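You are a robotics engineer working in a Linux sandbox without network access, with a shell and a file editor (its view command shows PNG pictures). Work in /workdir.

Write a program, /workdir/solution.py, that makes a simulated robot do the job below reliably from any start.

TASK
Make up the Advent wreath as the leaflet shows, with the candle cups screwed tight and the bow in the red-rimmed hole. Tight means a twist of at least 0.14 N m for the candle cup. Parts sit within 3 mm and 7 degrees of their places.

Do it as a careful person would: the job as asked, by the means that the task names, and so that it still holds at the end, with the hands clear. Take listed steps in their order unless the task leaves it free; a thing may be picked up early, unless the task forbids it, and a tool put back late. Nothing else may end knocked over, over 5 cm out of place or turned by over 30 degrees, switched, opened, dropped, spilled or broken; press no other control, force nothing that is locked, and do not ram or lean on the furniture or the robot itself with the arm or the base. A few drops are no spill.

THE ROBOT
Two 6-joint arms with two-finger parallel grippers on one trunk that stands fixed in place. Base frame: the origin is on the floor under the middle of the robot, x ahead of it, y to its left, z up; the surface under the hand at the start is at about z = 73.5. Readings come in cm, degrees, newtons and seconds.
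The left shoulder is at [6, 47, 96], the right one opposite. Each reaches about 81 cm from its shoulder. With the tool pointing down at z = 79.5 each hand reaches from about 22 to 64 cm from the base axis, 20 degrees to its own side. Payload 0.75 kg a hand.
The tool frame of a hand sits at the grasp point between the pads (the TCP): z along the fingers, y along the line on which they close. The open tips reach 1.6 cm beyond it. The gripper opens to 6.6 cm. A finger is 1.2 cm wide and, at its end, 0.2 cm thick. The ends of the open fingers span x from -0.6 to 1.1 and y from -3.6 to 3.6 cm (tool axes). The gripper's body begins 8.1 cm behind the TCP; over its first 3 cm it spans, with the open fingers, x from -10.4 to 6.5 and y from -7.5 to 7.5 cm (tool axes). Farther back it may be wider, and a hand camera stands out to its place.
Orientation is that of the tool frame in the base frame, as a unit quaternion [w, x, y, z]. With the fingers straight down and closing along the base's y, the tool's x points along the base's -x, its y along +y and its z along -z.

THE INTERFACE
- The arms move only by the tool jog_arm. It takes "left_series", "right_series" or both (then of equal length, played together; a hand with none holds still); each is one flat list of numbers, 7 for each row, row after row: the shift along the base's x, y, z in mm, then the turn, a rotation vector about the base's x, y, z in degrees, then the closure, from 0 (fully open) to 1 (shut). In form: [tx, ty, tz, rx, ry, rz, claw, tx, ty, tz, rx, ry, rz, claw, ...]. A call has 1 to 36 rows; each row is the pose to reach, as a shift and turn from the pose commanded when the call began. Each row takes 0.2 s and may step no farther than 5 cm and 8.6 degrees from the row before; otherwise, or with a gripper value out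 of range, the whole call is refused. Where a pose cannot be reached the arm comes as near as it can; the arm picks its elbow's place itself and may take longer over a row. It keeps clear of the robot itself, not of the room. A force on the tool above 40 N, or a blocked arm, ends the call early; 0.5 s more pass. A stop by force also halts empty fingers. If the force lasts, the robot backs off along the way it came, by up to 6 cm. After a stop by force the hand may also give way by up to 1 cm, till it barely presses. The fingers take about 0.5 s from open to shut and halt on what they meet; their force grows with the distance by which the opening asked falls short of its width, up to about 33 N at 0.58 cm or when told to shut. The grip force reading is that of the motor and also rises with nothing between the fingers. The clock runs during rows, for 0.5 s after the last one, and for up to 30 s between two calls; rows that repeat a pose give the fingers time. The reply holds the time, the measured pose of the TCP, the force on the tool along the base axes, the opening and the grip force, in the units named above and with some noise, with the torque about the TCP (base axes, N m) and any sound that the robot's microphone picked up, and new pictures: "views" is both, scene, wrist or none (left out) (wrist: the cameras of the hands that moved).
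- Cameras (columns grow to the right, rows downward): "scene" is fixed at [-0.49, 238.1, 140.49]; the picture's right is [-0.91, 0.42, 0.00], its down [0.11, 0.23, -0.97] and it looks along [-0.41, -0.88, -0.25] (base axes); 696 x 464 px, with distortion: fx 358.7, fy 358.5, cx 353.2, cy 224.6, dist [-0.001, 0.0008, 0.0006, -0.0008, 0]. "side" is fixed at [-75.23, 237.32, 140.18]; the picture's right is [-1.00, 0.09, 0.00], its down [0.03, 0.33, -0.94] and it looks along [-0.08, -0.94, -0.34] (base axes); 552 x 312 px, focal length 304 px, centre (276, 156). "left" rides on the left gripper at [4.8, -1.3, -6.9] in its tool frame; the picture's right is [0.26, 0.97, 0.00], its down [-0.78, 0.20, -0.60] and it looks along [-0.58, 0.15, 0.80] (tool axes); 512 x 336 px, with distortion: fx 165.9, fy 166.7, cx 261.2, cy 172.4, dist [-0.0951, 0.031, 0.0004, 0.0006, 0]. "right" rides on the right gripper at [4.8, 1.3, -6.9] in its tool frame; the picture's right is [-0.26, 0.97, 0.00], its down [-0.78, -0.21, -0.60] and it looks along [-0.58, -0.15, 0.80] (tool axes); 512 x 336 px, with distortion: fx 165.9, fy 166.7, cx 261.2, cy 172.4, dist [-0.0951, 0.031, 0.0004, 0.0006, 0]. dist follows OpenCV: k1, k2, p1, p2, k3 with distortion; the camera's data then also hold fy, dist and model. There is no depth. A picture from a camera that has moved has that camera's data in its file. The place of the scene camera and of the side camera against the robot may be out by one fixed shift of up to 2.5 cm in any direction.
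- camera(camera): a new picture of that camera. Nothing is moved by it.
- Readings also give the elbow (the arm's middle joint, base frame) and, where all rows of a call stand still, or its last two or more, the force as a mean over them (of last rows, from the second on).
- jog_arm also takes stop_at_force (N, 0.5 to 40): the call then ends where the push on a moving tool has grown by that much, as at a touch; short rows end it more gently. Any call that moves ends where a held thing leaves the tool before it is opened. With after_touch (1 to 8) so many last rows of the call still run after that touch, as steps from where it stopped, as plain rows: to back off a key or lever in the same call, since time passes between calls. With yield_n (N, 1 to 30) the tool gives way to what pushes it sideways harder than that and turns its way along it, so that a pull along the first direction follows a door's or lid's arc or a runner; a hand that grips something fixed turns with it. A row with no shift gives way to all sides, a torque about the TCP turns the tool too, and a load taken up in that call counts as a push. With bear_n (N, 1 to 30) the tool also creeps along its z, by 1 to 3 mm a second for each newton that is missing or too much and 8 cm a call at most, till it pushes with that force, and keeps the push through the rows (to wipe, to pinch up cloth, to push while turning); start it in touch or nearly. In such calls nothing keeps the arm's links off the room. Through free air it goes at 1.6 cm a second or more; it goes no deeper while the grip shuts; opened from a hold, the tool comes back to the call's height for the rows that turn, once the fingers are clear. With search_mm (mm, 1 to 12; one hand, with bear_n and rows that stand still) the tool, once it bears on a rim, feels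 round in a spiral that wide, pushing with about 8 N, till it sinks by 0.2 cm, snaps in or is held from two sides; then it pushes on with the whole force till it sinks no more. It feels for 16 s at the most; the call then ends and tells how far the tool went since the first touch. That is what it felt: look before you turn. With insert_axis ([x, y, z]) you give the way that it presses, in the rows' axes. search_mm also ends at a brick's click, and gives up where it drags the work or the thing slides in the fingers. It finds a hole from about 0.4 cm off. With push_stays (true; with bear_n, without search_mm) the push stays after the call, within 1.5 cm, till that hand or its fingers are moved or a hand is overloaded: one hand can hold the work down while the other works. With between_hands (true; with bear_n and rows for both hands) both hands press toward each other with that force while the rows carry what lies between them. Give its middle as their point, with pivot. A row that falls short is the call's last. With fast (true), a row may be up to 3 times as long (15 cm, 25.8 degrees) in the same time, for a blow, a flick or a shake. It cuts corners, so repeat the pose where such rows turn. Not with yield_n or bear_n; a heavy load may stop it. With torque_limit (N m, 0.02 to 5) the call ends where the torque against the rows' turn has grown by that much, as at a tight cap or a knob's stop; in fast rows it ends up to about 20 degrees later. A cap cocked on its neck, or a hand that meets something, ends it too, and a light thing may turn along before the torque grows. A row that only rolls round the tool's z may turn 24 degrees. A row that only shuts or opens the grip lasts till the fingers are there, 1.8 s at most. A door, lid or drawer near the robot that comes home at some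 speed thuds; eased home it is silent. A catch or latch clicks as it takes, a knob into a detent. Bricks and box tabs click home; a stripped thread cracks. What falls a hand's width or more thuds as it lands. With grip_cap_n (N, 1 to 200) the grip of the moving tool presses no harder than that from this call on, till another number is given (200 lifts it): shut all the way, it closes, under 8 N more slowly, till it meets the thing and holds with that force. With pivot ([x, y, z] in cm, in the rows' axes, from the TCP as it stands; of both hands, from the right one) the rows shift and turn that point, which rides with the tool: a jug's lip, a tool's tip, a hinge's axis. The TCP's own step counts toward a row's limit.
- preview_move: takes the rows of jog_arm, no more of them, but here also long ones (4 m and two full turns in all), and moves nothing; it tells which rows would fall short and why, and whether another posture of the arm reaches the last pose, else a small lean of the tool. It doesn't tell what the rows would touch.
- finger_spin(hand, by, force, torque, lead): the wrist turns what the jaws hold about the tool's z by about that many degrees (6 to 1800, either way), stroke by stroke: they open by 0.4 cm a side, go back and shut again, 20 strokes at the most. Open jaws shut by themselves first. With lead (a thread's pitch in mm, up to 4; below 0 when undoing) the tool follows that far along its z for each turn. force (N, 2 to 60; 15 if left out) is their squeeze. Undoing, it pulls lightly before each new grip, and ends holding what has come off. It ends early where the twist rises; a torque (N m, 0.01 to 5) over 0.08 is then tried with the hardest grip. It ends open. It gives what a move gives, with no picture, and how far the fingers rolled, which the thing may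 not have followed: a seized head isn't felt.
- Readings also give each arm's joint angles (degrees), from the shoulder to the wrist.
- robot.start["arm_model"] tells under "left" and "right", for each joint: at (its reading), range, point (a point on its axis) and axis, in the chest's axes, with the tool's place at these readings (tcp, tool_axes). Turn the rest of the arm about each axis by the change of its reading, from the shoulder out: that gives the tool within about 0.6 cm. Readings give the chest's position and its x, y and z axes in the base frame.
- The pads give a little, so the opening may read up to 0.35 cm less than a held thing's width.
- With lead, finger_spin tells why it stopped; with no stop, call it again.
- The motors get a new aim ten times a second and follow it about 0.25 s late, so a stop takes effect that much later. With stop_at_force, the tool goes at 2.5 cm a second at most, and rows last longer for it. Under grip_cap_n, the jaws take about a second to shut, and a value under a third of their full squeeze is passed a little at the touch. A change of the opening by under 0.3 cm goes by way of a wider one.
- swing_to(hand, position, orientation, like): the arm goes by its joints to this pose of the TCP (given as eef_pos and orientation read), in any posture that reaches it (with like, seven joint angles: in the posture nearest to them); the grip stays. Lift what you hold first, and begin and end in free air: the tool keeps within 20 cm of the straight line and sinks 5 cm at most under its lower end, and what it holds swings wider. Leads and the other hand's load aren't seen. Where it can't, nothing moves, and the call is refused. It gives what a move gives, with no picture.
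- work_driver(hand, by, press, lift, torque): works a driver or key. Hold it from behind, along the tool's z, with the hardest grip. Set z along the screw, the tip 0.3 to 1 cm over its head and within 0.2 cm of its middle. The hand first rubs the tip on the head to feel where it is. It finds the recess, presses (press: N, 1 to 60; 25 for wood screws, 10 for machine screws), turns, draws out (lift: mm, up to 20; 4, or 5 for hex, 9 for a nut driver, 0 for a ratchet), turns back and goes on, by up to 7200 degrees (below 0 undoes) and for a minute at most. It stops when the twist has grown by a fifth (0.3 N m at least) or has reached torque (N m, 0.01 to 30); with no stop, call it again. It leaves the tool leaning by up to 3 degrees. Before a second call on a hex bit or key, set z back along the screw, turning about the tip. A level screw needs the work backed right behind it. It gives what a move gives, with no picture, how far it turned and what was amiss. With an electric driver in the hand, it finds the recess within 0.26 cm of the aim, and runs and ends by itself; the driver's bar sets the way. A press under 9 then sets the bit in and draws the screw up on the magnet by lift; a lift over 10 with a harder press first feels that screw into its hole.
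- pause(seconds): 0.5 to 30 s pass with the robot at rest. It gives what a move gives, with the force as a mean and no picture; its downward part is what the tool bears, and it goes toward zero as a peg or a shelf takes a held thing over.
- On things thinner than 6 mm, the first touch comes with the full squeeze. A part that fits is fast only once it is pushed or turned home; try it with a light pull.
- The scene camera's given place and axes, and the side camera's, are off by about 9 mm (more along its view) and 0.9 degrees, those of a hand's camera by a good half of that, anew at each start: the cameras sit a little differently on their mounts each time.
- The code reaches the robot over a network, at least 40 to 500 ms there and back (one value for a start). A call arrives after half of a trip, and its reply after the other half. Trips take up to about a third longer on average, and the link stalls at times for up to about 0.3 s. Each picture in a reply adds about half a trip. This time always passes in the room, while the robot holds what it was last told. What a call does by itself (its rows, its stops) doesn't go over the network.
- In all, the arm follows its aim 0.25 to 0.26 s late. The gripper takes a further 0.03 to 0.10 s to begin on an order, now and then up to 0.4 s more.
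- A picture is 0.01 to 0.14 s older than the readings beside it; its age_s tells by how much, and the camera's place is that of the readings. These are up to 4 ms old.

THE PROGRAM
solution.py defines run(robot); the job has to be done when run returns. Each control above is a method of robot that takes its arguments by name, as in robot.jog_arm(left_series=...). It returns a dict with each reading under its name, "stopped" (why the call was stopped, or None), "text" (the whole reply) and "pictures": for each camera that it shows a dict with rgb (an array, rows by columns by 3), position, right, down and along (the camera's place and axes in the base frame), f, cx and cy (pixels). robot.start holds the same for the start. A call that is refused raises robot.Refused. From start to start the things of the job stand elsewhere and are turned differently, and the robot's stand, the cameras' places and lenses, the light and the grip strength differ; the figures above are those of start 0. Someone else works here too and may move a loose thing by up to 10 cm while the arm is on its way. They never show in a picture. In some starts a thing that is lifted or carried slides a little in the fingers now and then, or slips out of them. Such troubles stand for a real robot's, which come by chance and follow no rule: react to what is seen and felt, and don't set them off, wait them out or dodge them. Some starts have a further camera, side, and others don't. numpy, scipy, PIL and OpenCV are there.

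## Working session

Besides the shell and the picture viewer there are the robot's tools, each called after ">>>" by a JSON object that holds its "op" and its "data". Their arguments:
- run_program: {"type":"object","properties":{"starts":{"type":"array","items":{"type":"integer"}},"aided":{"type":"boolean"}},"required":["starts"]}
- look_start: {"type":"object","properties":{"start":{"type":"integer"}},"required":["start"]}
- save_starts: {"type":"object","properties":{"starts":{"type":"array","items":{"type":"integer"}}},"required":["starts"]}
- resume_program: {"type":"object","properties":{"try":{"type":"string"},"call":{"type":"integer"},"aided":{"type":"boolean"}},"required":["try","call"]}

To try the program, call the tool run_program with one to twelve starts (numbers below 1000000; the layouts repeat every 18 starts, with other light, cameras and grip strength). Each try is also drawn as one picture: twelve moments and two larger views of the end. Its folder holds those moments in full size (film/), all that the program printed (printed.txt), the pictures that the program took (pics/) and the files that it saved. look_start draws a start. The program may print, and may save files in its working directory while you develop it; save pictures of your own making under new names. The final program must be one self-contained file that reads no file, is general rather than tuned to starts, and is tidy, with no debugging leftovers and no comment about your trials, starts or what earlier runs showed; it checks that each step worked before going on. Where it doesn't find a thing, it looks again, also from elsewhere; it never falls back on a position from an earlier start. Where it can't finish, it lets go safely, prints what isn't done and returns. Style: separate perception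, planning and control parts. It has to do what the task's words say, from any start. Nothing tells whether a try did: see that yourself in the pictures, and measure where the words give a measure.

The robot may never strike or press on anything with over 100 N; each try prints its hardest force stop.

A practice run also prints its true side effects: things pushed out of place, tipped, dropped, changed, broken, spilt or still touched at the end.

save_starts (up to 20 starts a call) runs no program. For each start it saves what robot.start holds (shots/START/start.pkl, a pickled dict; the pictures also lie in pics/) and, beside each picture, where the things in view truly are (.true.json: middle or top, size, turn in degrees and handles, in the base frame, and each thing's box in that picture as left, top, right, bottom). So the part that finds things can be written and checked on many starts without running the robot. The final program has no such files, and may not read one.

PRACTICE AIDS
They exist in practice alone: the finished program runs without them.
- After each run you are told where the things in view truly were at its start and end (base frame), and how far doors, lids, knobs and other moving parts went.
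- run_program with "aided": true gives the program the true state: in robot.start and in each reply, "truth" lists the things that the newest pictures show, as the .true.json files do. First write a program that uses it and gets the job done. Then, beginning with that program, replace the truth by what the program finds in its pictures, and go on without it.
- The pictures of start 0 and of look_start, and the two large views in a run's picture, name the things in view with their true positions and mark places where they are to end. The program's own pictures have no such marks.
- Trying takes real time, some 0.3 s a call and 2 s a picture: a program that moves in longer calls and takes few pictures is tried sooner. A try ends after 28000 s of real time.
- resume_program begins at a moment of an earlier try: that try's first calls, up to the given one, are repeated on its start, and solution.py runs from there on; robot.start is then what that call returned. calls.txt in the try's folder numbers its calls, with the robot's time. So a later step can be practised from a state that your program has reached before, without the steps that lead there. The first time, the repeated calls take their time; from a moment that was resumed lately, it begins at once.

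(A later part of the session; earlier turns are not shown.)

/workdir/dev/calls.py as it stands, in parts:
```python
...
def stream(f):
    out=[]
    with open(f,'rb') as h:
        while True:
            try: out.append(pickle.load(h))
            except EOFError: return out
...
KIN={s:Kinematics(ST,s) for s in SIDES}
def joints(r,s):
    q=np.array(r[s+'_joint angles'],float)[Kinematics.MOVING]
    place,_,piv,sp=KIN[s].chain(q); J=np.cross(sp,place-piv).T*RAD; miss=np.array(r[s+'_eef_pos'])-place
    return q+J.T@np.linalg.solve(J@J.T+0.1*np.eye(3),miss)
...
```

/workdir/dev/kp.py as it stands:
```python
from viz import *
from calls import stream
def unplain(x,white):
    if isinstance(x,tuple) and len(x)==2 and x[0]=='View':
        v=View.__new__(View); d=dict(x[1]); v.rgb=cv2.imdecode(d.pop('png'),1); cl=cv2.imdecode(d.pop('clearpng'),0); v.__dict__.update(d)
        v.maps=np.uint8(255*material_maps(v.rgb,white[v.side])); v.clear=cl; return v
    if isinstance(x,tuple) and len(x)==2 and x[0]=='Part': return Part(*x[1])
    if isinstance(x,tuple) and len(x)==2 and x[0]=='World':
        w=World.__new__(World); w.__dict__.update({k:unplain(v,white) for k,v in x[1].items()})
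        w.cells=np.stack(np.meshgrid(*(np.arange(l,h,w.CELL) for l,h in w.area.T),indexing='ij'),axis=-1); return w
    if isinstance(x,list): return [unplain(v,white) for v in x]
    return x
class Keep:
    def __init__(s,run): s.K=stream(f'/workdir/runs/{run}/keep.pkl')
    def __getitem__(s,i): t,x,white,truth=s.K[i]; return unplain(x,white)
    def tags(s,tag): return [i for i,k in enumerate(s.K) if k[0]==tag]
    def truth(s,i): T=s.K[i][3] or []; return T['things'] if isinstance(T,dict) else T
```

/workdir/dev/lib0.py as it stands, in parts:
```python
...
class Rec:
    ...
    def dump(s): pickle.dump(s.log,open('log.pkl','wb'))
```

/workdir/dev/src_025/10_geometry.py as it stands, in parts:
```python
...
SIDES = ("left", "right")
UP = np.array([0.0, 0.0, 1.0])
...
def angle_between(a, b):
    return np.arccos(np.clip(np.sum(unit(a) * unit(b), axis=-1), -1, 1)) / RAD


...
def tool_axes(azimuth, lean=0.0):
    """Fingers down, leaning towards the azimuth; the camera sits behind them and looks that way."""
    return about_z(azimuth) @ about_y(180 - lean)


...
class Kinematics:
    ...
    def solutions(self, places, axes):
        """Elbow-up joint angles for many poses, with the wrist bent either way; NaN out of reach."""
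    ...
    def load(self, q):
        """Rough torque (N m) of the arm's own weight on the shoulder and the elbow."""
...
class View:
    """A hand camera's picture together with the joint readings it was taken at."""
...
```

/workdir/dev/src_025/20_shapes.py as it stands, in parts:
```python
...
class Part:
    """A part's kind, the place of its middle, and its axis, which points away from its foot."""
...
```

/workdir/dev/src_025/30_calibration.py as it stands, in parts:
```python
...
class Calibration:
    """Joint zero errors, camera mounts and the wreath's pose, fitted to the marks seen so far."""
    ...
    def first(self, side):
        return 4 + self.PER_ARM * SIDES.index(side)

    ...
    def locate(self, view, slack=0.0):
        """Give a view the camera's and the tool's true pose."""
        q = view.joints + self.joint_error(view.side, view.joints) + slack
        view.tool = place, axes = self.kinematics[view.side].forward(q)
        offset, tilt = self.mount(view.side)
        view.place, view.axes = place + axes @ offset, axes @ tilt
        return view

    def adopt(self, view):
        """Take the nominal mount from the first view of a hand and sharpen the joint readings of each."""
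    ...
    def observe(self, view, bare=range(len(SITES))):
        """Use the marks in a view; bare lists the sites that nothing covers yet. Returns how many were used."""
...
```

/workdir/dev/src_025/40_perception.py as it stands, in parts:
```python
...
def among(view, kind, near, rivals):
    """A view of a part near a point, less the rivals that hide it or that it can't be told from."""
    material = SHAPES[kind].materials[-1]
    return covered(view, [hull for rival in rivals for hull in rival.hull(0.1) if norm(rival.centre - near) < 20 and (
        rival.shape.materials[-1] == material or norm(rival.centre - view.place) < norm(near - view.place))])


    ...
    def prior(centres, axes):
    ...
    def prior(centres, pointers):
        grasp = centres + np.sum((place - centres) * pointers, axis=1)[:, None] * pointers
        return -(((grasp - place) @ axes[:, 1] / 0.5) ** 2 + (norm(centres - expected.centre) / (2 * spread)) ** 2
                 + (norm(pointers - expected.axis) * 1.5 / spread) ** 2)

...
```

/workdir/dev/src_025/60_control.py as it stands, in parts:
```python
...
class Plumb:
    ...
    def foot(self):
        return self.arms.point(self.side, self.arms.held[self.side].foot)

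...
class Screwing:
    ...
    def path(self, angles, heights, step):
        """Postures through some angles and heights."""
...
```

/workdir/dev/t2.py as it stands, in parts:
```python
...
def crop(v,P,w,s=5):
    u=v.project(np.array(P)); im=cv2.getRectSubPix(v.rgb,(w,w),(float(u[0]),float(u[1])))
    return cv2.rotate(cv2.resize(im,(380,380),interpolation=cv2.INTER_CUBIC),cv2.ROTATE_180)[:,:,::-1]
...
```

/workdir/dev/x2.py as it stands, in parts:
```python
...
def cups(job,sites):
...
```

View /workdir/view/s.png

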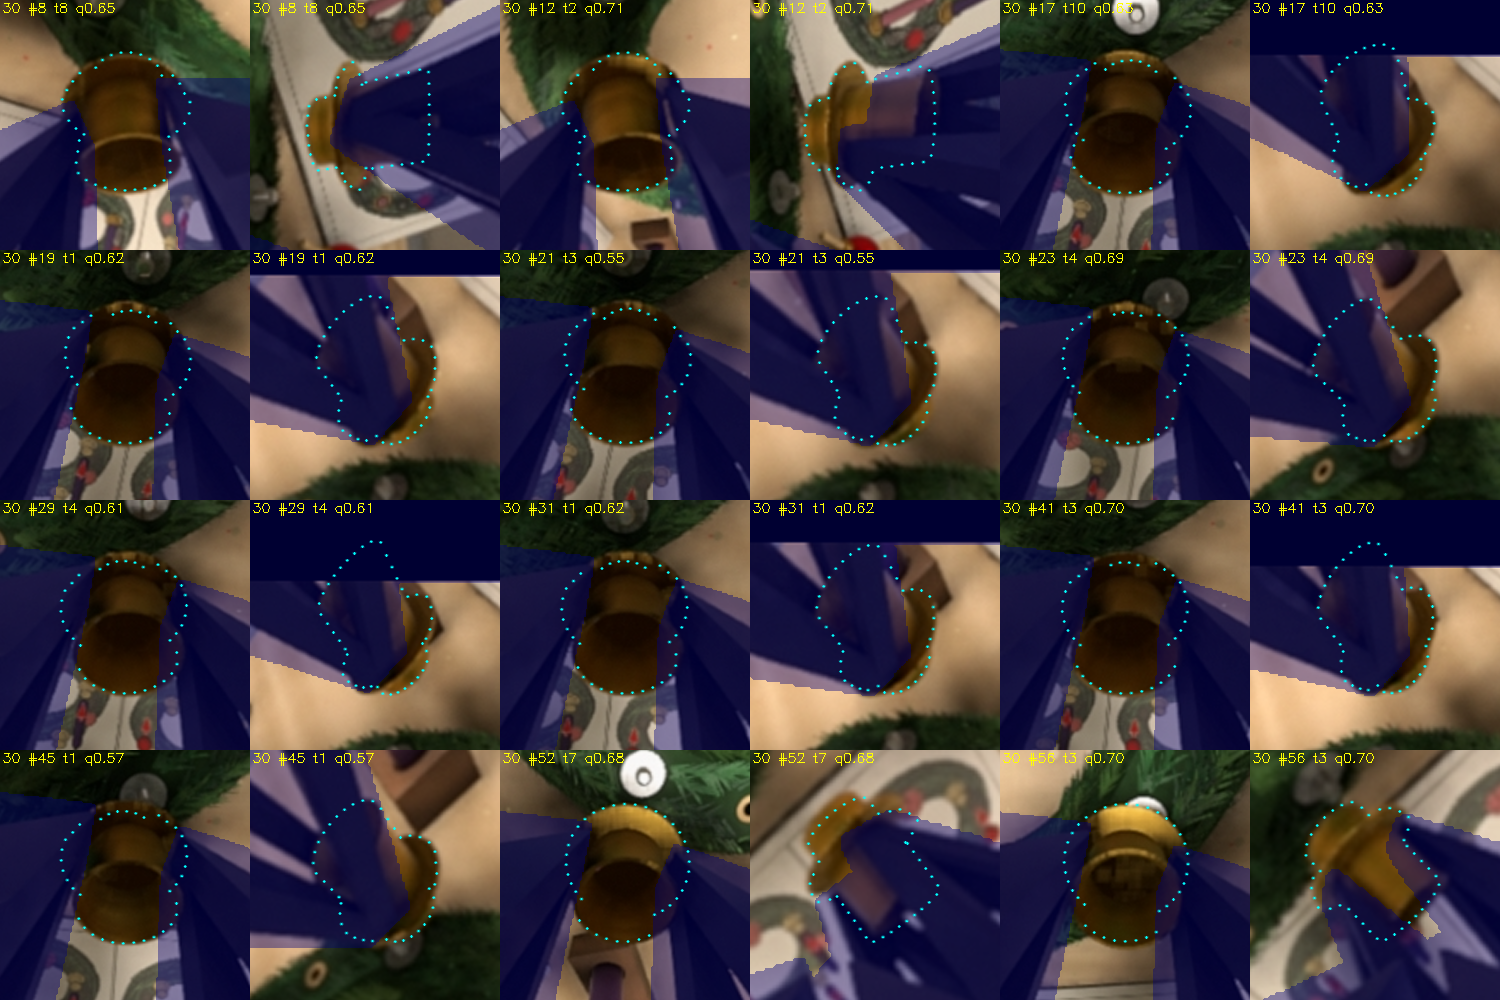

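```bash
cd /workdir/dev; export OMP_NUM_THREADS=1; cat > v9.py <<'EOF'
from kp import *
ims=[]
for run in sys.argv[1:]:
    K=Keep(run)
    for i in K.tags('confirm')[:4]:
        V,f=K[i][:2]
        if f.kind!='cup': continue
        seat=Part('cup',[*f.centre[:2],77.45+2.3],UP)
        for v in V[:2]:
            v=copy.copy(v); del v.clear
            im=crop(v,seat.centre-0.5*UP,3.2,300,[seat]); cv2.putText(im,'%s #%s z%.2f el%.0f'%(run[9:],i,f.centre[2]-seat.centre[2],90-angle_between(v.place-f.centre,UP)),(2,12),0,0.45,(0,255,255),1); ims.append(im)
while len(ims)%5: ims.append(0*ims[0])
cv2.imwrite('/workdir/view/s.png',np.vstack([np.hstack(ims[i:i+5]) for i in range(0,min(len(ims),15),5)]))
EOF
python3 v9.py 025_start18 025_start23 025_start27 025_start24
```

```text
Traceback (most recent call last):
  File "/workdir/dev/v9.py", line 3, in <module>
    for run in sys.argv[1:]:
               ^^^
NameError: name 'sys' is not defined. Did you forget to import 'sys'?
```

View /workdir/view/s.png

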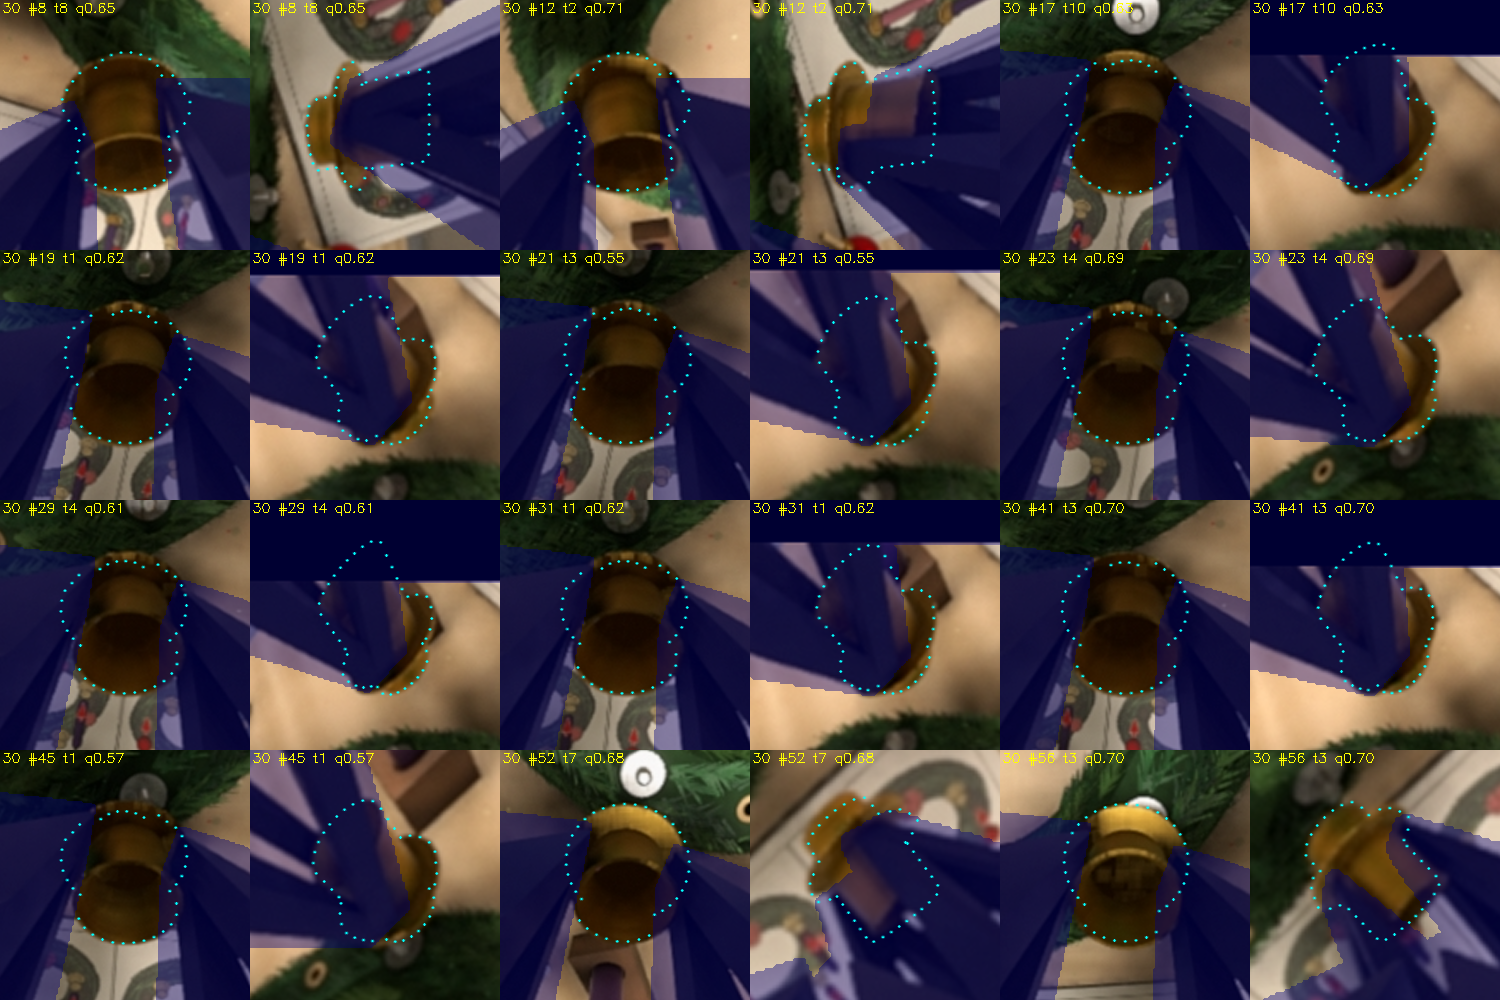

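```bash
cd /workdir/dev; export OMP_NUM_THREADS=1; sed -i '1a import sys' v9.py; python3 v9.py 025_start18 025_start23 025_start27 025_start24
```

```text
(no output)
```

View /workdir/view/s.png

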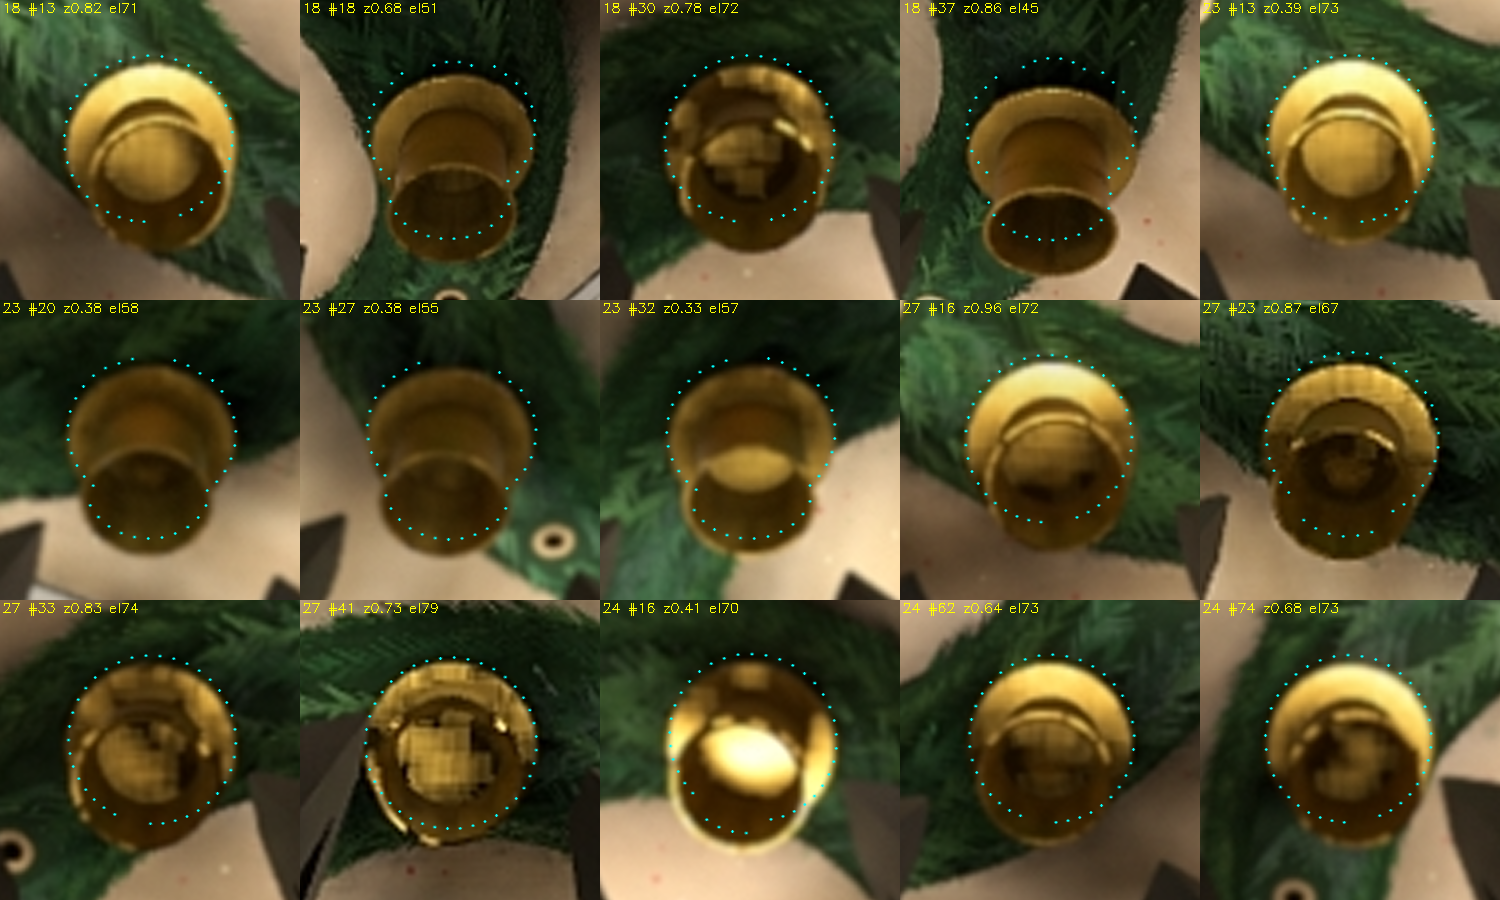

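```bash
cd /workdir/dev; export OMP_NUM_THREADS=1; cat > sh1.py <<'EOF'
from kp import *
import sys,glob,pickle,re
D=[]
for f in sorted(glob.glob('../runs/025_*')):
    run=f.split('/')[-1]; K=Keep(run); w=K[K.tags('survey')[0]][1]
    print(run,'rim',w.centre[2].round(2),end=' ')
    n=0
    for i in K.tags('inspect'):
        V,fd,part,rivals=K[i]
        if fd.kind=='cup' and fd.tilt<1 and fd.centre[2]<w.board+3.2 and n<3:
            print('%.2f'%(fd.foot[2]-w.board),end=' '); n+=1
            D.append(([among(v,'cup',fd.centre,rivals) for v in V],fd,w.board))
    print()
    g={}
    for l in open(f+'/dev.log'):
        if 'STEP' in l: kind=l.split()[3]
        if '  gap ' in l: g.setdefault(kind,[]).append(float(l.split()[2]))
    print('    ',{k:np.median(v).round(2) for k,v in g.items()})
pickle.dump(D,open('/tmp/w/cups.pkl','wb'))
EOF
mkdir -p /tmp/w; python3 sh1.py | sed 's/np.float64//g'
```

```text
025_start18 rim 77.72 -0.08 0.00 -0.45 
     {'cup': (2.6), 'bow': (5.3), 'cone': (2.83), 'gold': (3.04), 'red': (3.06), 'purple': (1.98), 'pink': (1.98)}
025_start19 rim 77.31 -0.29 -0.08 -0.04 
     {'cup': (2.58), 'bow': (5.21), 'cone': (2.87), 'gold': (3.04), 'red': (3.04), 'purple': (1.97), 'pink': (1.96)}
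025_start20 rim 77.0 -1.30 -0.25 -0.25 
     {'cup': (2.56), 'bow': (5.33), 'cone': (2.87), 'gold': (3.05)}
025_start21 rim 77.25 -0.05 -0.08 -0.12 
     {'cup': (2.56), 'bow': (5.23), 'cone': (2.85), 'gold': (3.04), 'red': (3.03), 'purple': (1.97), 'pink': (1.98)}
025_start22 rim 77.73 0.16 0.11 0.12 
     {'cup': (2.56), 'bow': (5.25), 'cone': (2.9), 'gold': (3.04), 'red': (3.04), 'purple': (1.96), 'pink': (1.95)}
025_start23 rim 77.47 -0.05 -0.01 -0.22 
     {'cup': (2.58), 'bow': (5.31), 'cone': (2.86), 'gold': (3.03), 'red': (3.02), 'purple': (1.99), 'pink': (1.98)}
025_start24 rim 77.55 -0.13 -0.11 -0.12 
     {'cup': (2.58), 'bow': (5.31), 'cone': (2.86), 'gold': (3.04), 'red': (3.03), 'purple': (1.96), 'pink': (1.99)}
025_start25 rim 77.68 -0.01 -0.05 -0.05 
     {'cup': (2.57), 'bow': (5.19), 'cone': (2.86)}
025_start26 rim 77.35 -0.12 -0.07 -0.06 
     {'cup': (2.6), 'bow': (5.34), 'cone': (2.86), 'gold': (3.04), 'red': (3.05), 'purple': (1.97), 'pink': (1.97)}
025_start27 rim 77.83 0.26 0.45 0.03 
     {'cup': (2.56), 'bow': (5.31), 'cone': (2.89), 'gold': (3.06), 'red': (3.03), 'purple': (1.98), 'pink': (1.91)}
025_start28 rim 77.62 -1.06 -0.25 -0.06 
     {'cup': (2.61), 'bow': (5.32), 'cone': (2.85), 'gold': (3.04), 'red': (3.04), 'purple': (1.95), 'pink': (1.97)}
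025_start30 rim 77.42 -0.01 -0.09 0.02 
     {'cup': (2.6), 'bow': (5.31), 'cone': (2.86), 'gold': (3.04), 'red': (3.04), 'purple': (1.99), 'pink': (1.97)}
```

```bash
cd /workdir; cat src/30_calibration.py; sed -n 1,227p src/10_geometry.py | grep -n "def \|class " 
```

```text
# ======================================================================
# Perception: the wreath, and the arms' true geometry measured against it
# ======================================================================

RING = 12.0
# Each site of the wreath: its bearing from the back as the leaflet draws it, and its mark.
SITES = [(180, "red"), (135, "stud"), (112, "hole"), (90, "hole"), (68, "hole"), (45, "stud"), (12, "hole"),
         (-12, "hole"), (-45, "stud"), (-68, "hole"), (-90, "hole"), (-112, "hole"), (-135, "stud")]
BEARINGS = np.array([bearing for bearing, _ in SITES], float)


def green_mask(rgb):
    r, g, b = np.moveaxis(rgb.astype(np.float32), -1, 0)
    return (g > 1.1 * r + 2) & (g > 1.05 * b)


def find_marks(view):
    """Rims and washers: bright patches enclosed by green. Returns (pixel, kind) pairs."""
    image = view.rgb.astype(np.float32)
    labels, _ = ndimage.label(~ndimage.binary_closing(green_mask(view.rgb)))
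    marks = []
    for index, box in enumerate(ndimage.find_objects(labels), 1):
        rows, columns = box
        if min(rows.start, columns.start) < 3 or rows.stop > view.height - 3 or columns.stop > view.width - 3:
            continue
        box = np.s_[rows.start - 2:rows.stop + 2, columns.start - 2:columns.stop + 2]
        patch, blob = image[box], labels[box] == index
        if not 14 <= blob.sum() <= 2500:
            continue
        pixels = patch[blob]
        bright = pixels[pixels[:, 0] >= np.percentile(pixels[:, 0], 80)].mean(axis=0)
        if bright[0] < 90:
            continue
        kind = "red" if bright[0] > 1.6 * bright[1] else "hole" if bright[0] > 1.18 * bright[2] else "stud"
        level = patch[..., 0] - (0.5 * patch[..., 1] if kind == "red" else 0)
        fine = cv2.resize(level * ndimage.binary_dilation(blob), None, fx=4, fy=4, interpolation=cv2.INTER_CUBIC)
        points = np.argwhere(fine > 0.6 * np.percentile(level[blob], 85))[:, ::-1]
        if len(points) < 50:
            continue
        outline = (cv2.convexHull(points.astype(np.int32))[:, 0] + 0.5) / 4 - 0.5
        marks.append((outline + [box[1].start, box[0].start], kind))
    return marks


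def mark_centre(view, outline):
    """The pixel of a level disc's true centre, and the disc's widths along its two axes."""
    flat = view.on_level(outline, view.place[2] - 10)[:, :2] - view.place[:2]
    moments = cv2.moments(flat.astype(np.float32))
    area = max(moments["m00"], 1e-9)
    centre = np.array([moments["m10"], moments["m01"]]) / area
    spread = np.linalg.eigvalsh([[moments["mu20"], moments["mu11"]], [moments["mu11"], moments["mu02"]]]) / area
    return view.project(view.place + np.append(centre, -10)), 4 * np.sqrt(np.maximum(spread, 0)) / 10


class Calibration:
    """Joint zero errors, camera mounts and the wreath's pose, fitted to the marks seen so far."""

    WREATH = slice(0, 4)
    PER_ARM = 14
    ARM_SPREAD = np.r_[2, 2, 2, 5, 2, 2, 0.1, 0.2, [0.5] * 3, [0.5] * 3]
    JOINT_NOISE = 0.1
    PIXEL_NOISE = 0.2

    def __init__(self, kinematics, table_z):
        self.kinematics = kinematics
        self.mounts = {}
        self.sightings = []
        self.found = False
        self.prior = np.zeros(4 + 2 * self.PER_ARM)
        self.prior[2] = table_z + 4.0
        self.spread = np.r_[50, 50, 1.0, 90, self.ARM_SPREAD, self.ARM_SPREAD]
        self.values = self.prior.copy()
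        self.information = np.diag(self.spread ** -2.0)

    def first(self, side):
        return 4 + self.PER_ARM * SIDES.index(side)

    def joint_error(self, side, q):
        """What the true joint angles have more than the readings."""
        own = self.values[self.first(side):]
        error = own[:6].copy()
        error[1:3] += own[6:8] * self.kinematics[side].load(q)
        return error

    def mount(self, side):
        own = self.values[self.first(side):]
        place, axes = self.mounts[side]
        return place + own[8:11], turn(own[11:14]) @ axes

    def sites(self):
        x, y, z, yaw = self.values[self.WREATH]
        return np.array([x, y, z]) + RING * np.array([heading(bearing + yaw) for bearing in BEARINGS])

    def locate(self, view, slack=0.0):
        """Give a view the camera's and the tool's true pose."""
        q = view.joints + self.joint_error(view.side, view.joints) + slack
        view.tool = place, axes = self.kinematics[view.side].forward(q)
        offset, tilt = self.mount(view.side)
        view.place, view.axes = place + axes @ offset, axes @ tilt
        return view

    def adopt(self, view):
        """Take the nominal mount from the first view of a hand and sharpen the joint readings of each."""
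        arm = self.kinematics[view.side]
        place, axes = arm.forward(view.joints)
        offset, tilt = self.mounts.setdefault(view.side, (axes.T @ (view.place - place), axes.T @ view.axes))
        axes = view.axes @ tilt.T
        sharper = arm.inverse(view.place - axes @ offset, axes, view.joints)
        if sharper is not None and np.abs(sharper - view.joints).max() < 0.15:
            view.joints = (view.joints + sharper) / 2
        return self.locate(view)

    def linearise(self, view, points):
        """Flat picture coordinates of points and their change with joints, own parameters and the points."""
        arm = self.kinematics[view.side]
        _, axes, pivots, spins = arm.chain(view.joints + self.joint_error(view.side, view.joints))
        self.locate(view)
        local = (points - view.place) @ view.axes
        flat = local[:, :2] / local[:, 2:]
        by_local = np.concatenate([np.tile(np.eye(2), (len(points), 1, 1)), -flat[:, :, None]], axis=2)
        by_point = by_local / local[:, 2, None, None] @ view.axes.T
        by_joint = -by_point @ np.cross(spins, points[:, None] - pivots).transpose(0, 2, 1) * RAD
        by_tilt = by_point @ np.array([skew(v) for v in points - view.place]) @ axes * RAD
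        by_own = np.concatenate([by_joint, by_joint[..., 1:3] * arm.load(view.joints), -by_point @ axes, by_tilt], 2)
        return flat, by_joint, by_own, by_point

    def equations(self, view, indices, seen):
        """Residuals in pixels of one view's marks, their Jacobian and that by the joints alone."""
        sites = self.sites()[indices]
        flat, by_joint, by_own, by_point = self.linearise(view, sites)
        jacobian = np.zeros((len(indices), 2, len(self.values)))
        jacobian[..., :3] = by_point
        jacobian[..., 3] = np.einsum("nij,nj->ni", by_point, np.cross(UP, sites - self.values[:3])) * RAD
        jacobian[..., self.first(view.side):self.first(view.side) + self.PER_ARM] = by_own
        focal = view.focal[0]
        return (focal * (seen - flat).ravel(), focal * jacobian.reshape(-1, len(self.values)),
                focal * by_joint.reshape(-1, 6))

    def weigh(self, residual, by_joint):
        """Weights that allow for each view's own small joint slack and for stray marks."""
        noise = np.full(len(residual), self.PIXEL_NOISE)
        shared = self.JOINT_NOISE ** 2 * by_joint @ by_joint.T
        for _ in range(3):
            weight = np.linalg.inv(np.diag(noise ** 2) + shared)
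            left = noise ** 2 * (weight @ residual)
            noise = self.PIXEL_NOISE * np.sqrt(1 + (left / (2 * self.PIXEL_NOISE)) ** 2)
        return weight

    def solve(self, rounds=2):
        for step in range(rounds):
            information = np.diag(self.spread ** -2.0)
            pull = information @ (self.prior - self.values)
            for view, indices, seen in self.sightings:
                residual, jacobian, by_joint = self.equations(view, indices, seen)
                settled = step >= rounds - 2
                weight = self.weigh(residual * settled, by_joint)
                if settled:
                    weight /= max(1.0, residual @ weight @ residual / (4 * len(residual)))
                information += jacobian.T @ weight @ jacobian
                pull += jacobian.T @ weight @ residual
            self.values += np.linalg.solve(information, pull)
            self.information = information

    def recognise(self, view, pixels, kinds):
        """Match marks to sites by their pattern alone. Returns site index -> mark index."""
        flat = view.flatten(pixels)
        level = view.on_level(pixels, self.values[2])[:, :2] @ [1, 1j]
        ring = RING * np.exp(1j * BEARINGS * RAD)
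        alike = np.array([[kind == mark or {kind, mark} == {"stud", "hole"} for _, mark in SITES] for kind in kinds])
        same = np.array([[kind == mark for _, mark in SITES] for kind in kinds])
        guesses = []
        for a, b in itertools.combinations(range(len(level)), 2):
            if abs(level[a] - level[b]) < 8:
                continue
            for i, j in itertools.product(np.flatnonzero(same[a]), np.flatnonzero(same[b])):
                gain = (level[a] - level[b]) / (ring[i] - ring[j]) if i != j else 0
                centre = level[a] - gain * ring[i]
                if not 0.8 < abs(gain) < 1.25:
                    continue
                if self.found and (abs(wrap(np.angle(gain) / RAD - self.values[3])) > 15
                                   or abs(centre - self.values[:2] @ [1, 1j]) > 8):
                    continue
                apart = np.abs(level[:, None] - centre - gain * ring) + 9 * ~alike + 0.8 * ~same
                guesses.append((np.minimum(apart.min(axis=1), 2).sum(), apart))
        model = np.c_[ring.real, ring.imag, np.zeros(len(ring))]
        best = {}
        for _, apart in sorted(guesses, key=lambda guess: guess[0])[:12]:
            pairs = {site: mark for mark, site in enumerate(apart.argmin(axis=1))
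                     if apart[mark, site] < 2 and apart[:, site].argmin() == mark}
            while len(pairs) >= max(6, len(best) + 1):
                points, seen = model[list(pairs)], flat[list(pairs.values())]
                _, spin, shift = cv2.solvePnP(points, seen, np.eye(3), None, flags=cv2.SOLVEPNP_SQPNP)
                error = norm(cv2.projectPoints(points, spin, shift, np.eye(3), None)[0][:, 0] - seen) * view.focal[0]
                if error.max() < 1.0:
                    best = pairs
                    break
                pairs.pop(list(pairs)[error.argmax()])
        return best

    def observe(self, view, bare=range(len(SITES))):
        """Use the marks in a view; bare lists the sites that nothing covers yet. Returns how many were used."""
        pixels, kinds = [], []
        for outline, kind in find_marks(view):
            pixel, widths = mark_centre(view, outline)
            widths = widths * (view.place[2] - self.values[2])
            if 0.9 < widths[0] and widths[1] < min(2.9, 1.2 * widths[0] + 0.1):
                pixels.append(pixel)
                kinds.append(kind)
        if not pixels:
            return 0
        pixels = np.array(pixels)
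        trained = sum(seen.side == view.side for seen, _, _ in self.sightings) >= 5
        if trained:
            apart = norm(view.on_level(pixels, self.values[2])[:, None] - self.sites())
            pairs = {site: apart[:, site].argmin() for site in bare if apart[:, site].min() < 0.9}
        else:
            pairs = self.recognise(view, pixels, kinds) if len(pixels) >= 6 else {}
        if not pairs or not self.found and 0 not in pairs:
            return 0
        indices, pixels = list(pairs), pixels[list(pairs.values())]
        if not self.found:
            level = view.on_level(pixels, self.values[2])[:, :2] @ [1, 1j]
            ring = RING * np.exp(1j * BEARINGS[indices] * RAD)
            yaw = np.angle(np.vdot(ring - ring.mean(), level - level.mean()))
            centre = level.mean() - ring.mean() * np.exp(1j * yaw)
            self.values[[0, 1, 3]] = self.prior[[0, 1, 3]] = centre.real, centre.imag, yaw / RAD
            self.found = True
        self.sightings.append((view, indices, view.flatten(pixels)))
        self.solve(2 if trained else 5)
        residual, _, by_joint = self.equations(*self.sightings[-1])
        self.locate(view, self.JOINT_NOISE ** 2 * by_joint.T @ self.weigh(residual, by_joint) @ residual)
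        return len(indices)
24:def other(side):
28:def norm(v):
32:def unit(v):
37:def turn(vector):
42:def turn_vector(matrix):
46:def angle_between(a, b):
50:def heading(azimuth):
55:def azimuth_of(v):
59:def wrap(angle):
63:def skew(v):
67:def about(axis, angle):
79:def about_y(angle):
83:def about_z(angle):
87:def tool_axes(azimuth, lean=0.0):
92:def frame(axis, beside=None):
100:def basis(axis):
105:def apply(matrices, vectors):
109:class Kinematics:
117:    def __init__(self, start, side):
123:    def chain(self, q):
138:    def forward(self, q):
141:    def solutions(self, places, axes):
159:    def inverse(self, place, axes, near=None):
169:    def allows(self, q, margin=4.0):
172:    def load(self, q):
184:class View:
187:    def __init__(self, picture, side, joints, gap):
198:    def project(self, points):
210:    def flatten(self, pixels):
217:    def rays(self, pixels):
221:    def on_level(self, pixels, z):
225:    def inside(self, pixels, margin=0):
```

```bash
cd /workdir/dev; export OMP_NUM_THREADS=1; python3 - <<'EOF'
from kp import *
import glob
for f in sorted(glob.glob('../runs/025_*')):
    K=Keep(f.split('/')[-1]); i=K.tags('confirm')[0]; T=K.truth(i)
    print(f[-7:],[(t['name'][:6],t['centre'],t['size']) for t in T if 'ring' in t['name'] or 'wreath' in t['name']], sorted({t['centre'][2] for t in K.truth(K.tags('inspect')[0]) if 'cup' in t['name']}))
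EOF
cat cache.py | head -40
```

```text
start18 [('wreath', [49.4, -5.0, 75.2], [88.0, 57.5, 3.5])] [76.0]
start19 [] [75.3, 76.0]
start20 [] [76.0]
start21 [] [75.3, 76.0]
start22 [('wreath', [49.4, 5.0, 75.2], [88.0, 57.5, 3.5])] [76.0]
start23 [] [76.0]
start24 [('wreath', [49.4, 0.0, 75.2], [88.0, 57.5, 3.5]), ('fir ri', [41.1, 0.0, 76.3], [29.7, 29.7, 3.8])] [76.0]
start25 [] [75.3, 76.0]
start26 [] [76.0]
start27 [] [76.0]
start28 [] [75.1, 75.3, 76.0]
start30 [('wreath', [49.3, 5.0, 75.2], [88.0, 57.5, 3.5])] [76.0]
from rep import *
import os
def load(run,upto=17):
    f=f'/tmp/w/{run}.pkl'
    if not os.path.exists(f):
        L,kin,cal,arms,V=replay(run,upto=upto)
        for v in V: v.reply=None
        pickle.dump((kin,cal,V),open(f,'wb'))
    kin,cal,V=pickle.load(open(f,'rb'))
    T=pickle.load(open(f'/workdir/runs/{run}/truth.pkl','rb')) if os.path.exists(f'/workdir/runs/{run}/truth.pkl') else None
    return kin,cal,V,T
RUNS=['012_start%d'%k for k in (1,2,4,10,16,17)]
```

```bash
cd /workdir/dev; cat dry.py; cat calls.py; ls ../runs/025_start20/pics | head -8; cat ed.py
```

```text
"""smoke test of solution.py (dev build) on a perfect kinematic robot with stubbed perception: python3 dry.py START [kept run]"""
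import sys,os,pickle,importlib.util,numpy as np
K=int(sys.argv[1]); run=sys.argv[2] if len(sys.argv)>2 else '022_start3'
d=f'/tmp/w/dry_start{K}'; os.makedirs(d,exist_ok=True)
import kp; kept=kp.Keep(run); V0,W0=kept[kept.tags('survey')[0]]
os.chdir(d); spec=importlib.util.spec_from_file_location('S','/workdir/solution.py'); S=importlib.util.module_from_spec(spec); spec.loader.exec_module(S)
ST=pickle.load(open('/workdir/shots/0/start.pkl','rb'))
class Robot:
    class Refused(Exception): pass
    def __init__(s):
        s.start=ST; ST['time']=0; s.kin={k:S.Kinematics(ST,k) for k in S.SIDES}; s.q={k:np.array(ST[k+'_joint angles'])[S.Kinematics.MOVING] for k in S.SIDES}; s.gap=dict.fromkeys(S.SIDES,6.6); s.t=0; s.spun=0
    def jog_arm(s,views=None,**kw):
        r={'time':s.t,'stopped':None,'text':'','pictures':{}}
        for k in S.SIDES:
            ser=kw.get(k+'_series')
            if ser:
                rows=np.reshape(ser,(-1,7)); assert len(rows)<=36; p,a=s.kin[k].forward(s.q[k]); prev=np.zeros(7); s.t+=0.2*len(rows)+0.5
                for row in rows:
                    assert S.norm(row[:3]-prev[:3])<=50 and S.norm(S.turn_vector(S.turn(row[3:6])@S.turn(prev[3:6]).T))<=8.6,(row,prev); prev=row
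                    q=s.kin[k].inverse(p+row[:3]/10,S.turn(row[3:6])@a,s.q[k]); s.q[k]=s.q[k] if q is None else q
                s.gap[k]=max(6.6*(1-row[6]),s.width*(row[6]==1))
                if 'torque_limit' in kw:
                    s.spun+=abs(row[5])
                if views: r['pictures'][k]=ST['pictures'][k]
                if 'search_mm' in kw: s.q[k]=s.kin[k].inverse(p-0.2*S.UP,a,s.q[k])
            p,a=s.kin[k].forward(s.q[k]); r[k+'_eef_pos']=list(p); r[k+'_joint angles']=list(np.insert(s.q[k],2,0)); r[k+'_finger_gap']=s.gap[k]; r[k+'_grasp_force']=20
            r[k+'_wrist_force']=[0,0,3.]; r[k+'_wrist_torque']=[0,0,0.13+min(max(s.spun-1080,0)*0.01,0.35)]
        return r
    width=0
R=Robot()
S.Arms.SAG=np.zeros(2); S.Arms.DEAD_BAND=np.zeros(6); S.Arms.LOADED_BAND=0; S.Calibration.joint_error=lambda s,side,q:0*q
def survey(job,views):
    w=S.World.__new__(S.World); w.__dict__.update(W0.__dict__); w.loose=[S.Part(p.kind,p.centre,p.axis,p.quality) for p in W0.loose]
    job.world=w; job.planner=S.Planner(job.arms,w); job.white=kept.K[0][2]
    V=job.arms.views(); job.open_views={k:S.prepared(V[k],job.white[k]) for k in V}; [job.arms.follow(k,[job.homes[k]]) for k in S.SIDES]
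S.Job.survey=survey; S.Job.calibrate=lambda job:[]
def fit_resting(kind,views,near,world,*a,**k):
    p=min((p for p in world.loose if p.kind==kind),key=lambda p:S.norm(p.centre-near)); R.spun=0; return S.Part(kind,p.centre,p.axis,0.8)
S.fit_resting=fit_resting; S.offset_of=lambda *a,**k:(np.zeros(3),0.9); S.fit_held=lambda e,*a,**k:e; S.fit_wreath=lambda *a,**k:(np.zeros(3),0.0)
S.fit_seated=lambda seat,*a,**k:seat; S.detect=lambda *a,**k:[]
_g=S.Job.grasp
def grasp(job,move):
    if move: R.width=S.width_of(move.part.kind)
    return _g(job,move)
S.Job.grasp=grasp
if os.path.exists('/workdir/dev/dry_more.py'): exec(open('/workdir/dev/dry_more.py').read())
S.run(R); print('sim time',round(R.t)); print(d+'/dev.log')
from sol import *
import pickle
np.set_printoptions(precision=2,suppress=True,linewidth=220)
def stream(f):
    out=[]
    with open(f,'rb') as h:
        while True:
            try: out.append(pickle.load(h))
            except EOFError: return out
ST=pickle.load(open('/workdir/shots/0/start.pkl','rb'))
KIN={s:Kinematics(ST,s) for s in SIDES}
def joints(r,s):
    q=np.array(r[s+'_joint angles'],float)[Kinematics.MOVING]
    place,_,piv,sp=KIN[s].chain(q); J=np.cross(sp,place-piv).T*RAD; miss=np.array(r[s+'_eef_pos'])-place
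    return q+J.T@np.linalg.solve(J@J.T+0.1*np.eye(3),miss)
def tau(r,s):
    q=joints(r,s); place,_,piv,sp=KIN[s].chain(q)
    return np.cross(sp,place-piv)@np.array(r[s+'_wrist_force'])/100+sp@np.array(r[s+'_wrist_torque'])
def show(C,a,b,s):
    for n,name,kw,r,*_ in C[a-1:b]:
        p=C[n-2][3]; ser=kw.get(s+'_series')
        if ser is None: continue
        row=np.array(ser[-7:-1]); q0=joints(p,s); place,_,piv,sp=KIN[s].chain(q0)
        J=np.vstack([np.cross(sp,place-piv).T*RAD*10,sp.T]); dq=np.linalg.solve(J,row)
        f=lambda v,k='%5.2f':' '.join(k%x for x in v)
        print(n,len(ser)//7,'cmd',f(row[:3],'%5.1f'),'got',f(10*(np.array(r[s+'_eef_pos'])-p[s+'_eef_pos']),'%5.1f'),'| dqc',f(dq[:5]),'| dq',f((joints(r,s)-q0)[:5]),'| tau',f(tau(r,s)[:5]))
    print(q0)
000_left.json
000_left.png
000_right.json
000_right.png
000_scene.json
000_scene.png
000_side.json
000_side.png
def sub(f,a,b):
    f='/workdir/'+f; s=open(f).read(); assert s.count(a)==1,(f,a,s.count(a)); open(f,'w').write(s.replace(a,b))
def block(f,start,end,new):
    f='/workdir/'+f; s=open(f).read(); a=s.index(start); b=s.index(end,a+1) if end else len(s); open(f,'w').write(s[:a]+new+s[b:])
P='src/40_perception.py'; W='src/45_world.py'; L='src/50_planning.py'; C='src/60_control.py'; T='src/70_task.py'; S='src/20_shapes.py'
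```

```bash
cd /workdir/dev; export OMP_NUM_THREADS=1; ls ../runs/025_start20/pics | sed -n 9,16p; cat ../runs/025_start20/pics/003_left.json | head -c 900; echo; sed -n 184,227p ../src/10_geometry.py; grep -n "survey0\|STEP" ../runs/025_start20/dev.log | head -3
```

```text
002_left.json
002_left.png
003_left.json
003_left.png
005_left.json
005_left.png
007_left.json
007_left.png
{"position": [35.68, 13.38, 102.61], "right": [0.9975, -0.0497, -0.0501], "down": [-0.0048, -0.7557, 0.655], "along": [-0.0703, -0.6531, -0.754], "f": 165.9, "cx": 261.2, "cy": 172.4, "fy": 166.7, "dist": [-0.0951, 0.031, 0.0004, 0.0006, 0], "model": "radial", "age_s": 0.027}
class View:
    """A hand camera's picture together with the joint readings it was taken at."""

    def __init__(self, picture, side, joints, gap):
        self.rgb, self.side, self.joints, self.gap = picture["rgb"], side, joints, gap
        self.focal = np.array([picture["f"], picture.get("fy", picture["f"])])
        self.centre = np.array([picture["cx"], picture["cy"]])
        self.dist = np.array(picture.get("dist", np.zeros(5)), float)
        self.height, self.width = self.rgb.shape[:2]
        self.place = np.array(picture["position"], float)
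        self.axes = Rotation.from_matrix(
            np.array([picture["right"], picture["down"], picture["along"]]).T).as_matrix()
        self.tool = None

    def project(self, points):
        """Pixels of points; those behind the camera land far outside the picture."""
        local = (np.asarray(points, float) - self.place) @ self.axes
        flat = local[..., :2] / np.maximum(local[..., 2:], 1e-3)
        x, y = flat[..., 0], flat[..., 1]
        k1, k2, p1, p2, k3 = self.dist
        r2 = np.minimum(x * x + y * y, 4.0)
        scale = 1 + r2 * (k1 + r2 * (k2 + r2 * k3))
        bent = np.stack([x * scale + 2 * p1 * x * y + p2 * (r2 + 2 * x * x),
                         y * scale + 2 * p2 * x * y + p1 * (r2 + 2 * y * y)], axis=-1)
        return bent * self.focal + self.centre

    def flatten(self, pixels):
        """Undistorted coordinates on the plane one unit ahead of the camera."""
        matrix = np.array([[self.focal[0], 0, self.centre[0]], [0, self.focal[1], self.centre[1]], [0, 0, 1]])
        pixels = np.asarray(pixels, float)
        flat = cv2.undistortPointsIter(pixels.reshape(-1, 1, 2), matrix, self.dist, None, None, (3, 30, 1e-6))
        return flat.reshape(pixels.shape)

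    def rays(self, pixels):
        flat = self.flatten(pixels)
        return unit(np.concatenate([flat, np.ones_like(flat[..., :1])], axis=-1)) @ self.axes.T

    def on_level(self, pixels, z):
        rays = self.rays(pixels)
        return self.place + rays * ((z - self.place[2]) / np.minimum(rays[..., 2:], -1e-3))

    def inside(self, pixels, margin=0):
        x, y = pixels[..., 0], pixels[..., 1]
        return (x >= margin) & (x <= self.width - 1 - margin) & (y >= margin) & (y <= self.height - 1 - margin)
46:[43] survey0 37 Counter() #0
48:[43] STEP 8 cup 
67:[63] STEP 8 cup 
```

```bash
cd /workdir/dev; export OMP_NUM_THREADS=1; cat > ca1.py <<'EOF'
from calls import *
import json,glob,sys,os
def pic(run,n,s):
    f=f'/workdir/runs/{run}/pics/%03d_{s}'%n
    if not os.path.exists(f+'.png'): return None
    d=json.load(open(f+'.json')); d['rgb']=cv2.imread(f+'.png')[:,:,::-1].copy(); return d
def calib(run,zs,upto=24):
    C=stream(f'/workdir/runs/{run}/calls.pkl'); cal=Calibration(KIN,73.5); cal.prior[2]=cal.values[2]=77.45; cal.spread[2]=zs; V=[]
    for s in SIDES:
        p=pic(run,0,s); q=KIN[s].solutions(np.array([[30.,0,100]]),tool_axes(0)[None])[0][0]
    for n,name,kw,r in C[:upto]:
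        if kw.get('views'):
            for s in SIDES:
                p=pic(run,n,s)
                if p is not None and (len([v for v in V if v.side==s])<9):
                    v=cal.adopt(View(p,s,joints(r,s),r[s+'_finger_gap'])); cal.observe(v); V.append(v)
    return cal,[cal.locate(v) for v in V]
if __name__=='__main__':
  out={}
  for f in sorted(glob.glob('../runs/025_*')):
    run=f.split('/')[-1]
    for zs in (1.0,0.07):
        cal,V=calib(run,zs,19); out[run,zs]=cal,V
        print(run[4:],zs,len(cal.sightings),cal.values[:3],*[cal.values[cal.first(s)+8:cal.first(s)+11] for s in SIDES],*[cal.values[cal.first(s)+1:cal.first(s)+3] for s in SIDES], np.sqrt(np.diag(np.linalg.inv(cal.information)))[[2,12,13,14]])
  pickle.dump(out,open('/tmp/w/cal.pkl','wb'))
EOF
python3 ca1.py
```

```text
start18 1.0 3 [41.18 -5.   77.73] [ 0.16 -0.38 -0.07] [0.11 0.02 0.09] [-0.28  0.2 ] [ 0.21 -0.06] [0.67 0.11 0.09 0.47]
start18 0.07 3 [41.26 -5.04 77.45] [ 0.16 -0.37 -0.03] [0.14 0.01 0.13] [-0.09  0.24] [0.42 0.03] [0.07 0.11 0.09 0.47]
start19 1.0 3 [41.53  5.61 77.53] [-0.16 -0.1   0.01] [-0.26  0.15  0.14] [ 0.88 -0.64] [ 0.28 -1.37] [0.68 0.1  0.09 0.47]
start19 0.07 3 [41.56  5.6  77.45] [-0.16 -0.1   0.03] [-0.25  0.15  0.15] [ 0.94 -0.61] [ 0.34 -1.36] [0.07 0.1  0.08 0.46]
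start20 1.0 1 [40.5  -0.42 77.31] [0. 0. 0.] [-0.02  0.   -0.03] [0. 0.] [0.57 0.77] [0.8 0.5 0.5 0.5]
start20 0.07 1 [40.49 -0.45 77.45] [0. 0. 0.] [-0.03  0.   -0.05] [0. 0.] [0.45 0.76] [0.07 0.5  0.5  0.5 ]
start21 1.0 3 [40.32  0.47 77.26] [ 0.12  0.18 -0.23] [0.06 0.06 0.16] [-0.13  0.68] [ 0.8  -0.26] [0.66 0.1  0.09 0.47]
start21 0.07 3 [40.27  0.49 77.45] [ 0.12  0.17 -0.26] [0.05 0.07 0.13] [-0.27  0.63] [ 0.65 -0.32] [0.07 0.1  0.08 0.46]
start22 1.0 3 [41.38  4.05 77.8 ] [-0.15  0.14  0.24] [-0.03 -0.07 -0.15] [ 0.18 -0.43] [-1.15  0.11] [0.68 0.1  0.08 0.47]
start22 0.07 3 [41.5   4.02 77.45] [-0.15  0.15  0.29] [ 0.   -0.08 -0.12] [ 0.44 -0.33] [-0.91  0.18] [0.07 0.1  0.08 0.46]
start23 1.0 3 [40.98 -0.66 77.72] [ 0.41 -0.24  0.02] [-0.05  0.08  0.09] [ 0.12 -0.62] [ 0.69 -0.2 ] [0.68 0.1  0.09 0.47]
start23 0.07 3 [41.06 -0.69 77.45] [ 0.41 -0.24  0.06] [-0.02  0.07  0.12] [ 0.31 -0.56] [ 0.89 -0.14] [0.07 0.1  0.09 0.46]
start24 1.0 3 [40.89  0.01 77.74] [-0.4   0.22 -0.11] [-0.06  0.07  0.23] [-0.17 -0.32] [ 1.07 -0.97] [0.68 0.15 0.09 0.47]
start24 0.07 3 [40.98 -0.02 77.45] [-0.4   0.23 -0.06] [-0.02  0.06  0.26] [ 0.04 -0.25] [ 1.28 -0.91] [0.07 0.15 0.09 0.46]
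start25 1.0 3 [41.75 -0.27 77.61] [ 0.04 -0.07  0.02] [-0.01  0.05  0.03] [-0.49 -0.88] [-0.05 -0.34] [0.68 0.1  0.09 0.47]
start25 0.07 3 [41.8  -0.29 77.45] [ 0.04 -0.07  0.05] [0.01 0.04 0.05] [-0.37 -0.85] [ 0.07 -0.3 ] [0.07 0.1  0.08 0.46]
start26 1.0 3 [41.69 -0.5  77.67] [-0.43 -0.52  0.07] [-0.16  0.08  0.06] [ 0.19 -0.98] [ 0.49 -0.56] [0.68 0.15 0.09 0.47]
start26 0.07 3 [41.76 -0.52 77.45] [-0.43 -0.52  0.1 ] [-0.14  0.07  0.09] [ 0.35 -0.93] [ 0.65 -0.5 ] [0.07 0.15 0.09 0.46]
start27 1.0 3 [41.32 -0.38 77.23] [-0.02 -0.38  0.01] [-0.15  0.02  0.  ] [-0.03 -0.57] [ 0.28 -0.16] [0.68 0.1  0.08 0.47]
start27 0.07 3 [41.26 -0.36 77.45] [-0.02 -0.39 -0.02] [-0.17  0.03 -0.02] [-0.19 -0.63] [ 0.12 -0.21] [0.07 0.1  0.08 0.46]
start28 1.0 1 [42.67 -0.05 77.61] [0. 0. 0.] [0.02 0.   0.03] [0. 0.] [-1.02 -1.25] [0.81 0.5  0.5  0.5 ]
start28 0.07 1 [42.69 -0.02 77.45] [0. 0. 0.] [0.03 0.   0.05] [0. 0.] [-0.89 -1.23] [0.07 0.5  0.5  0.5 ]
start30 1.0 3 [40.83  4.79 78.24] [-0.91  0.25  0.14] [ 0.19 -0.19 -0.04] [-0.48  0.47] [-0.79 -0.04] [0.67 0.1  0.08 0.47]
start30 0.07 3 [41.08  4.75 77.46] [-0.9   0.26  0.27] [ 0.27 -0.23  0.03] [0.1  0.73] [-0.23  0.1 ] [0.07 0.1  0.08 0.46]
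```

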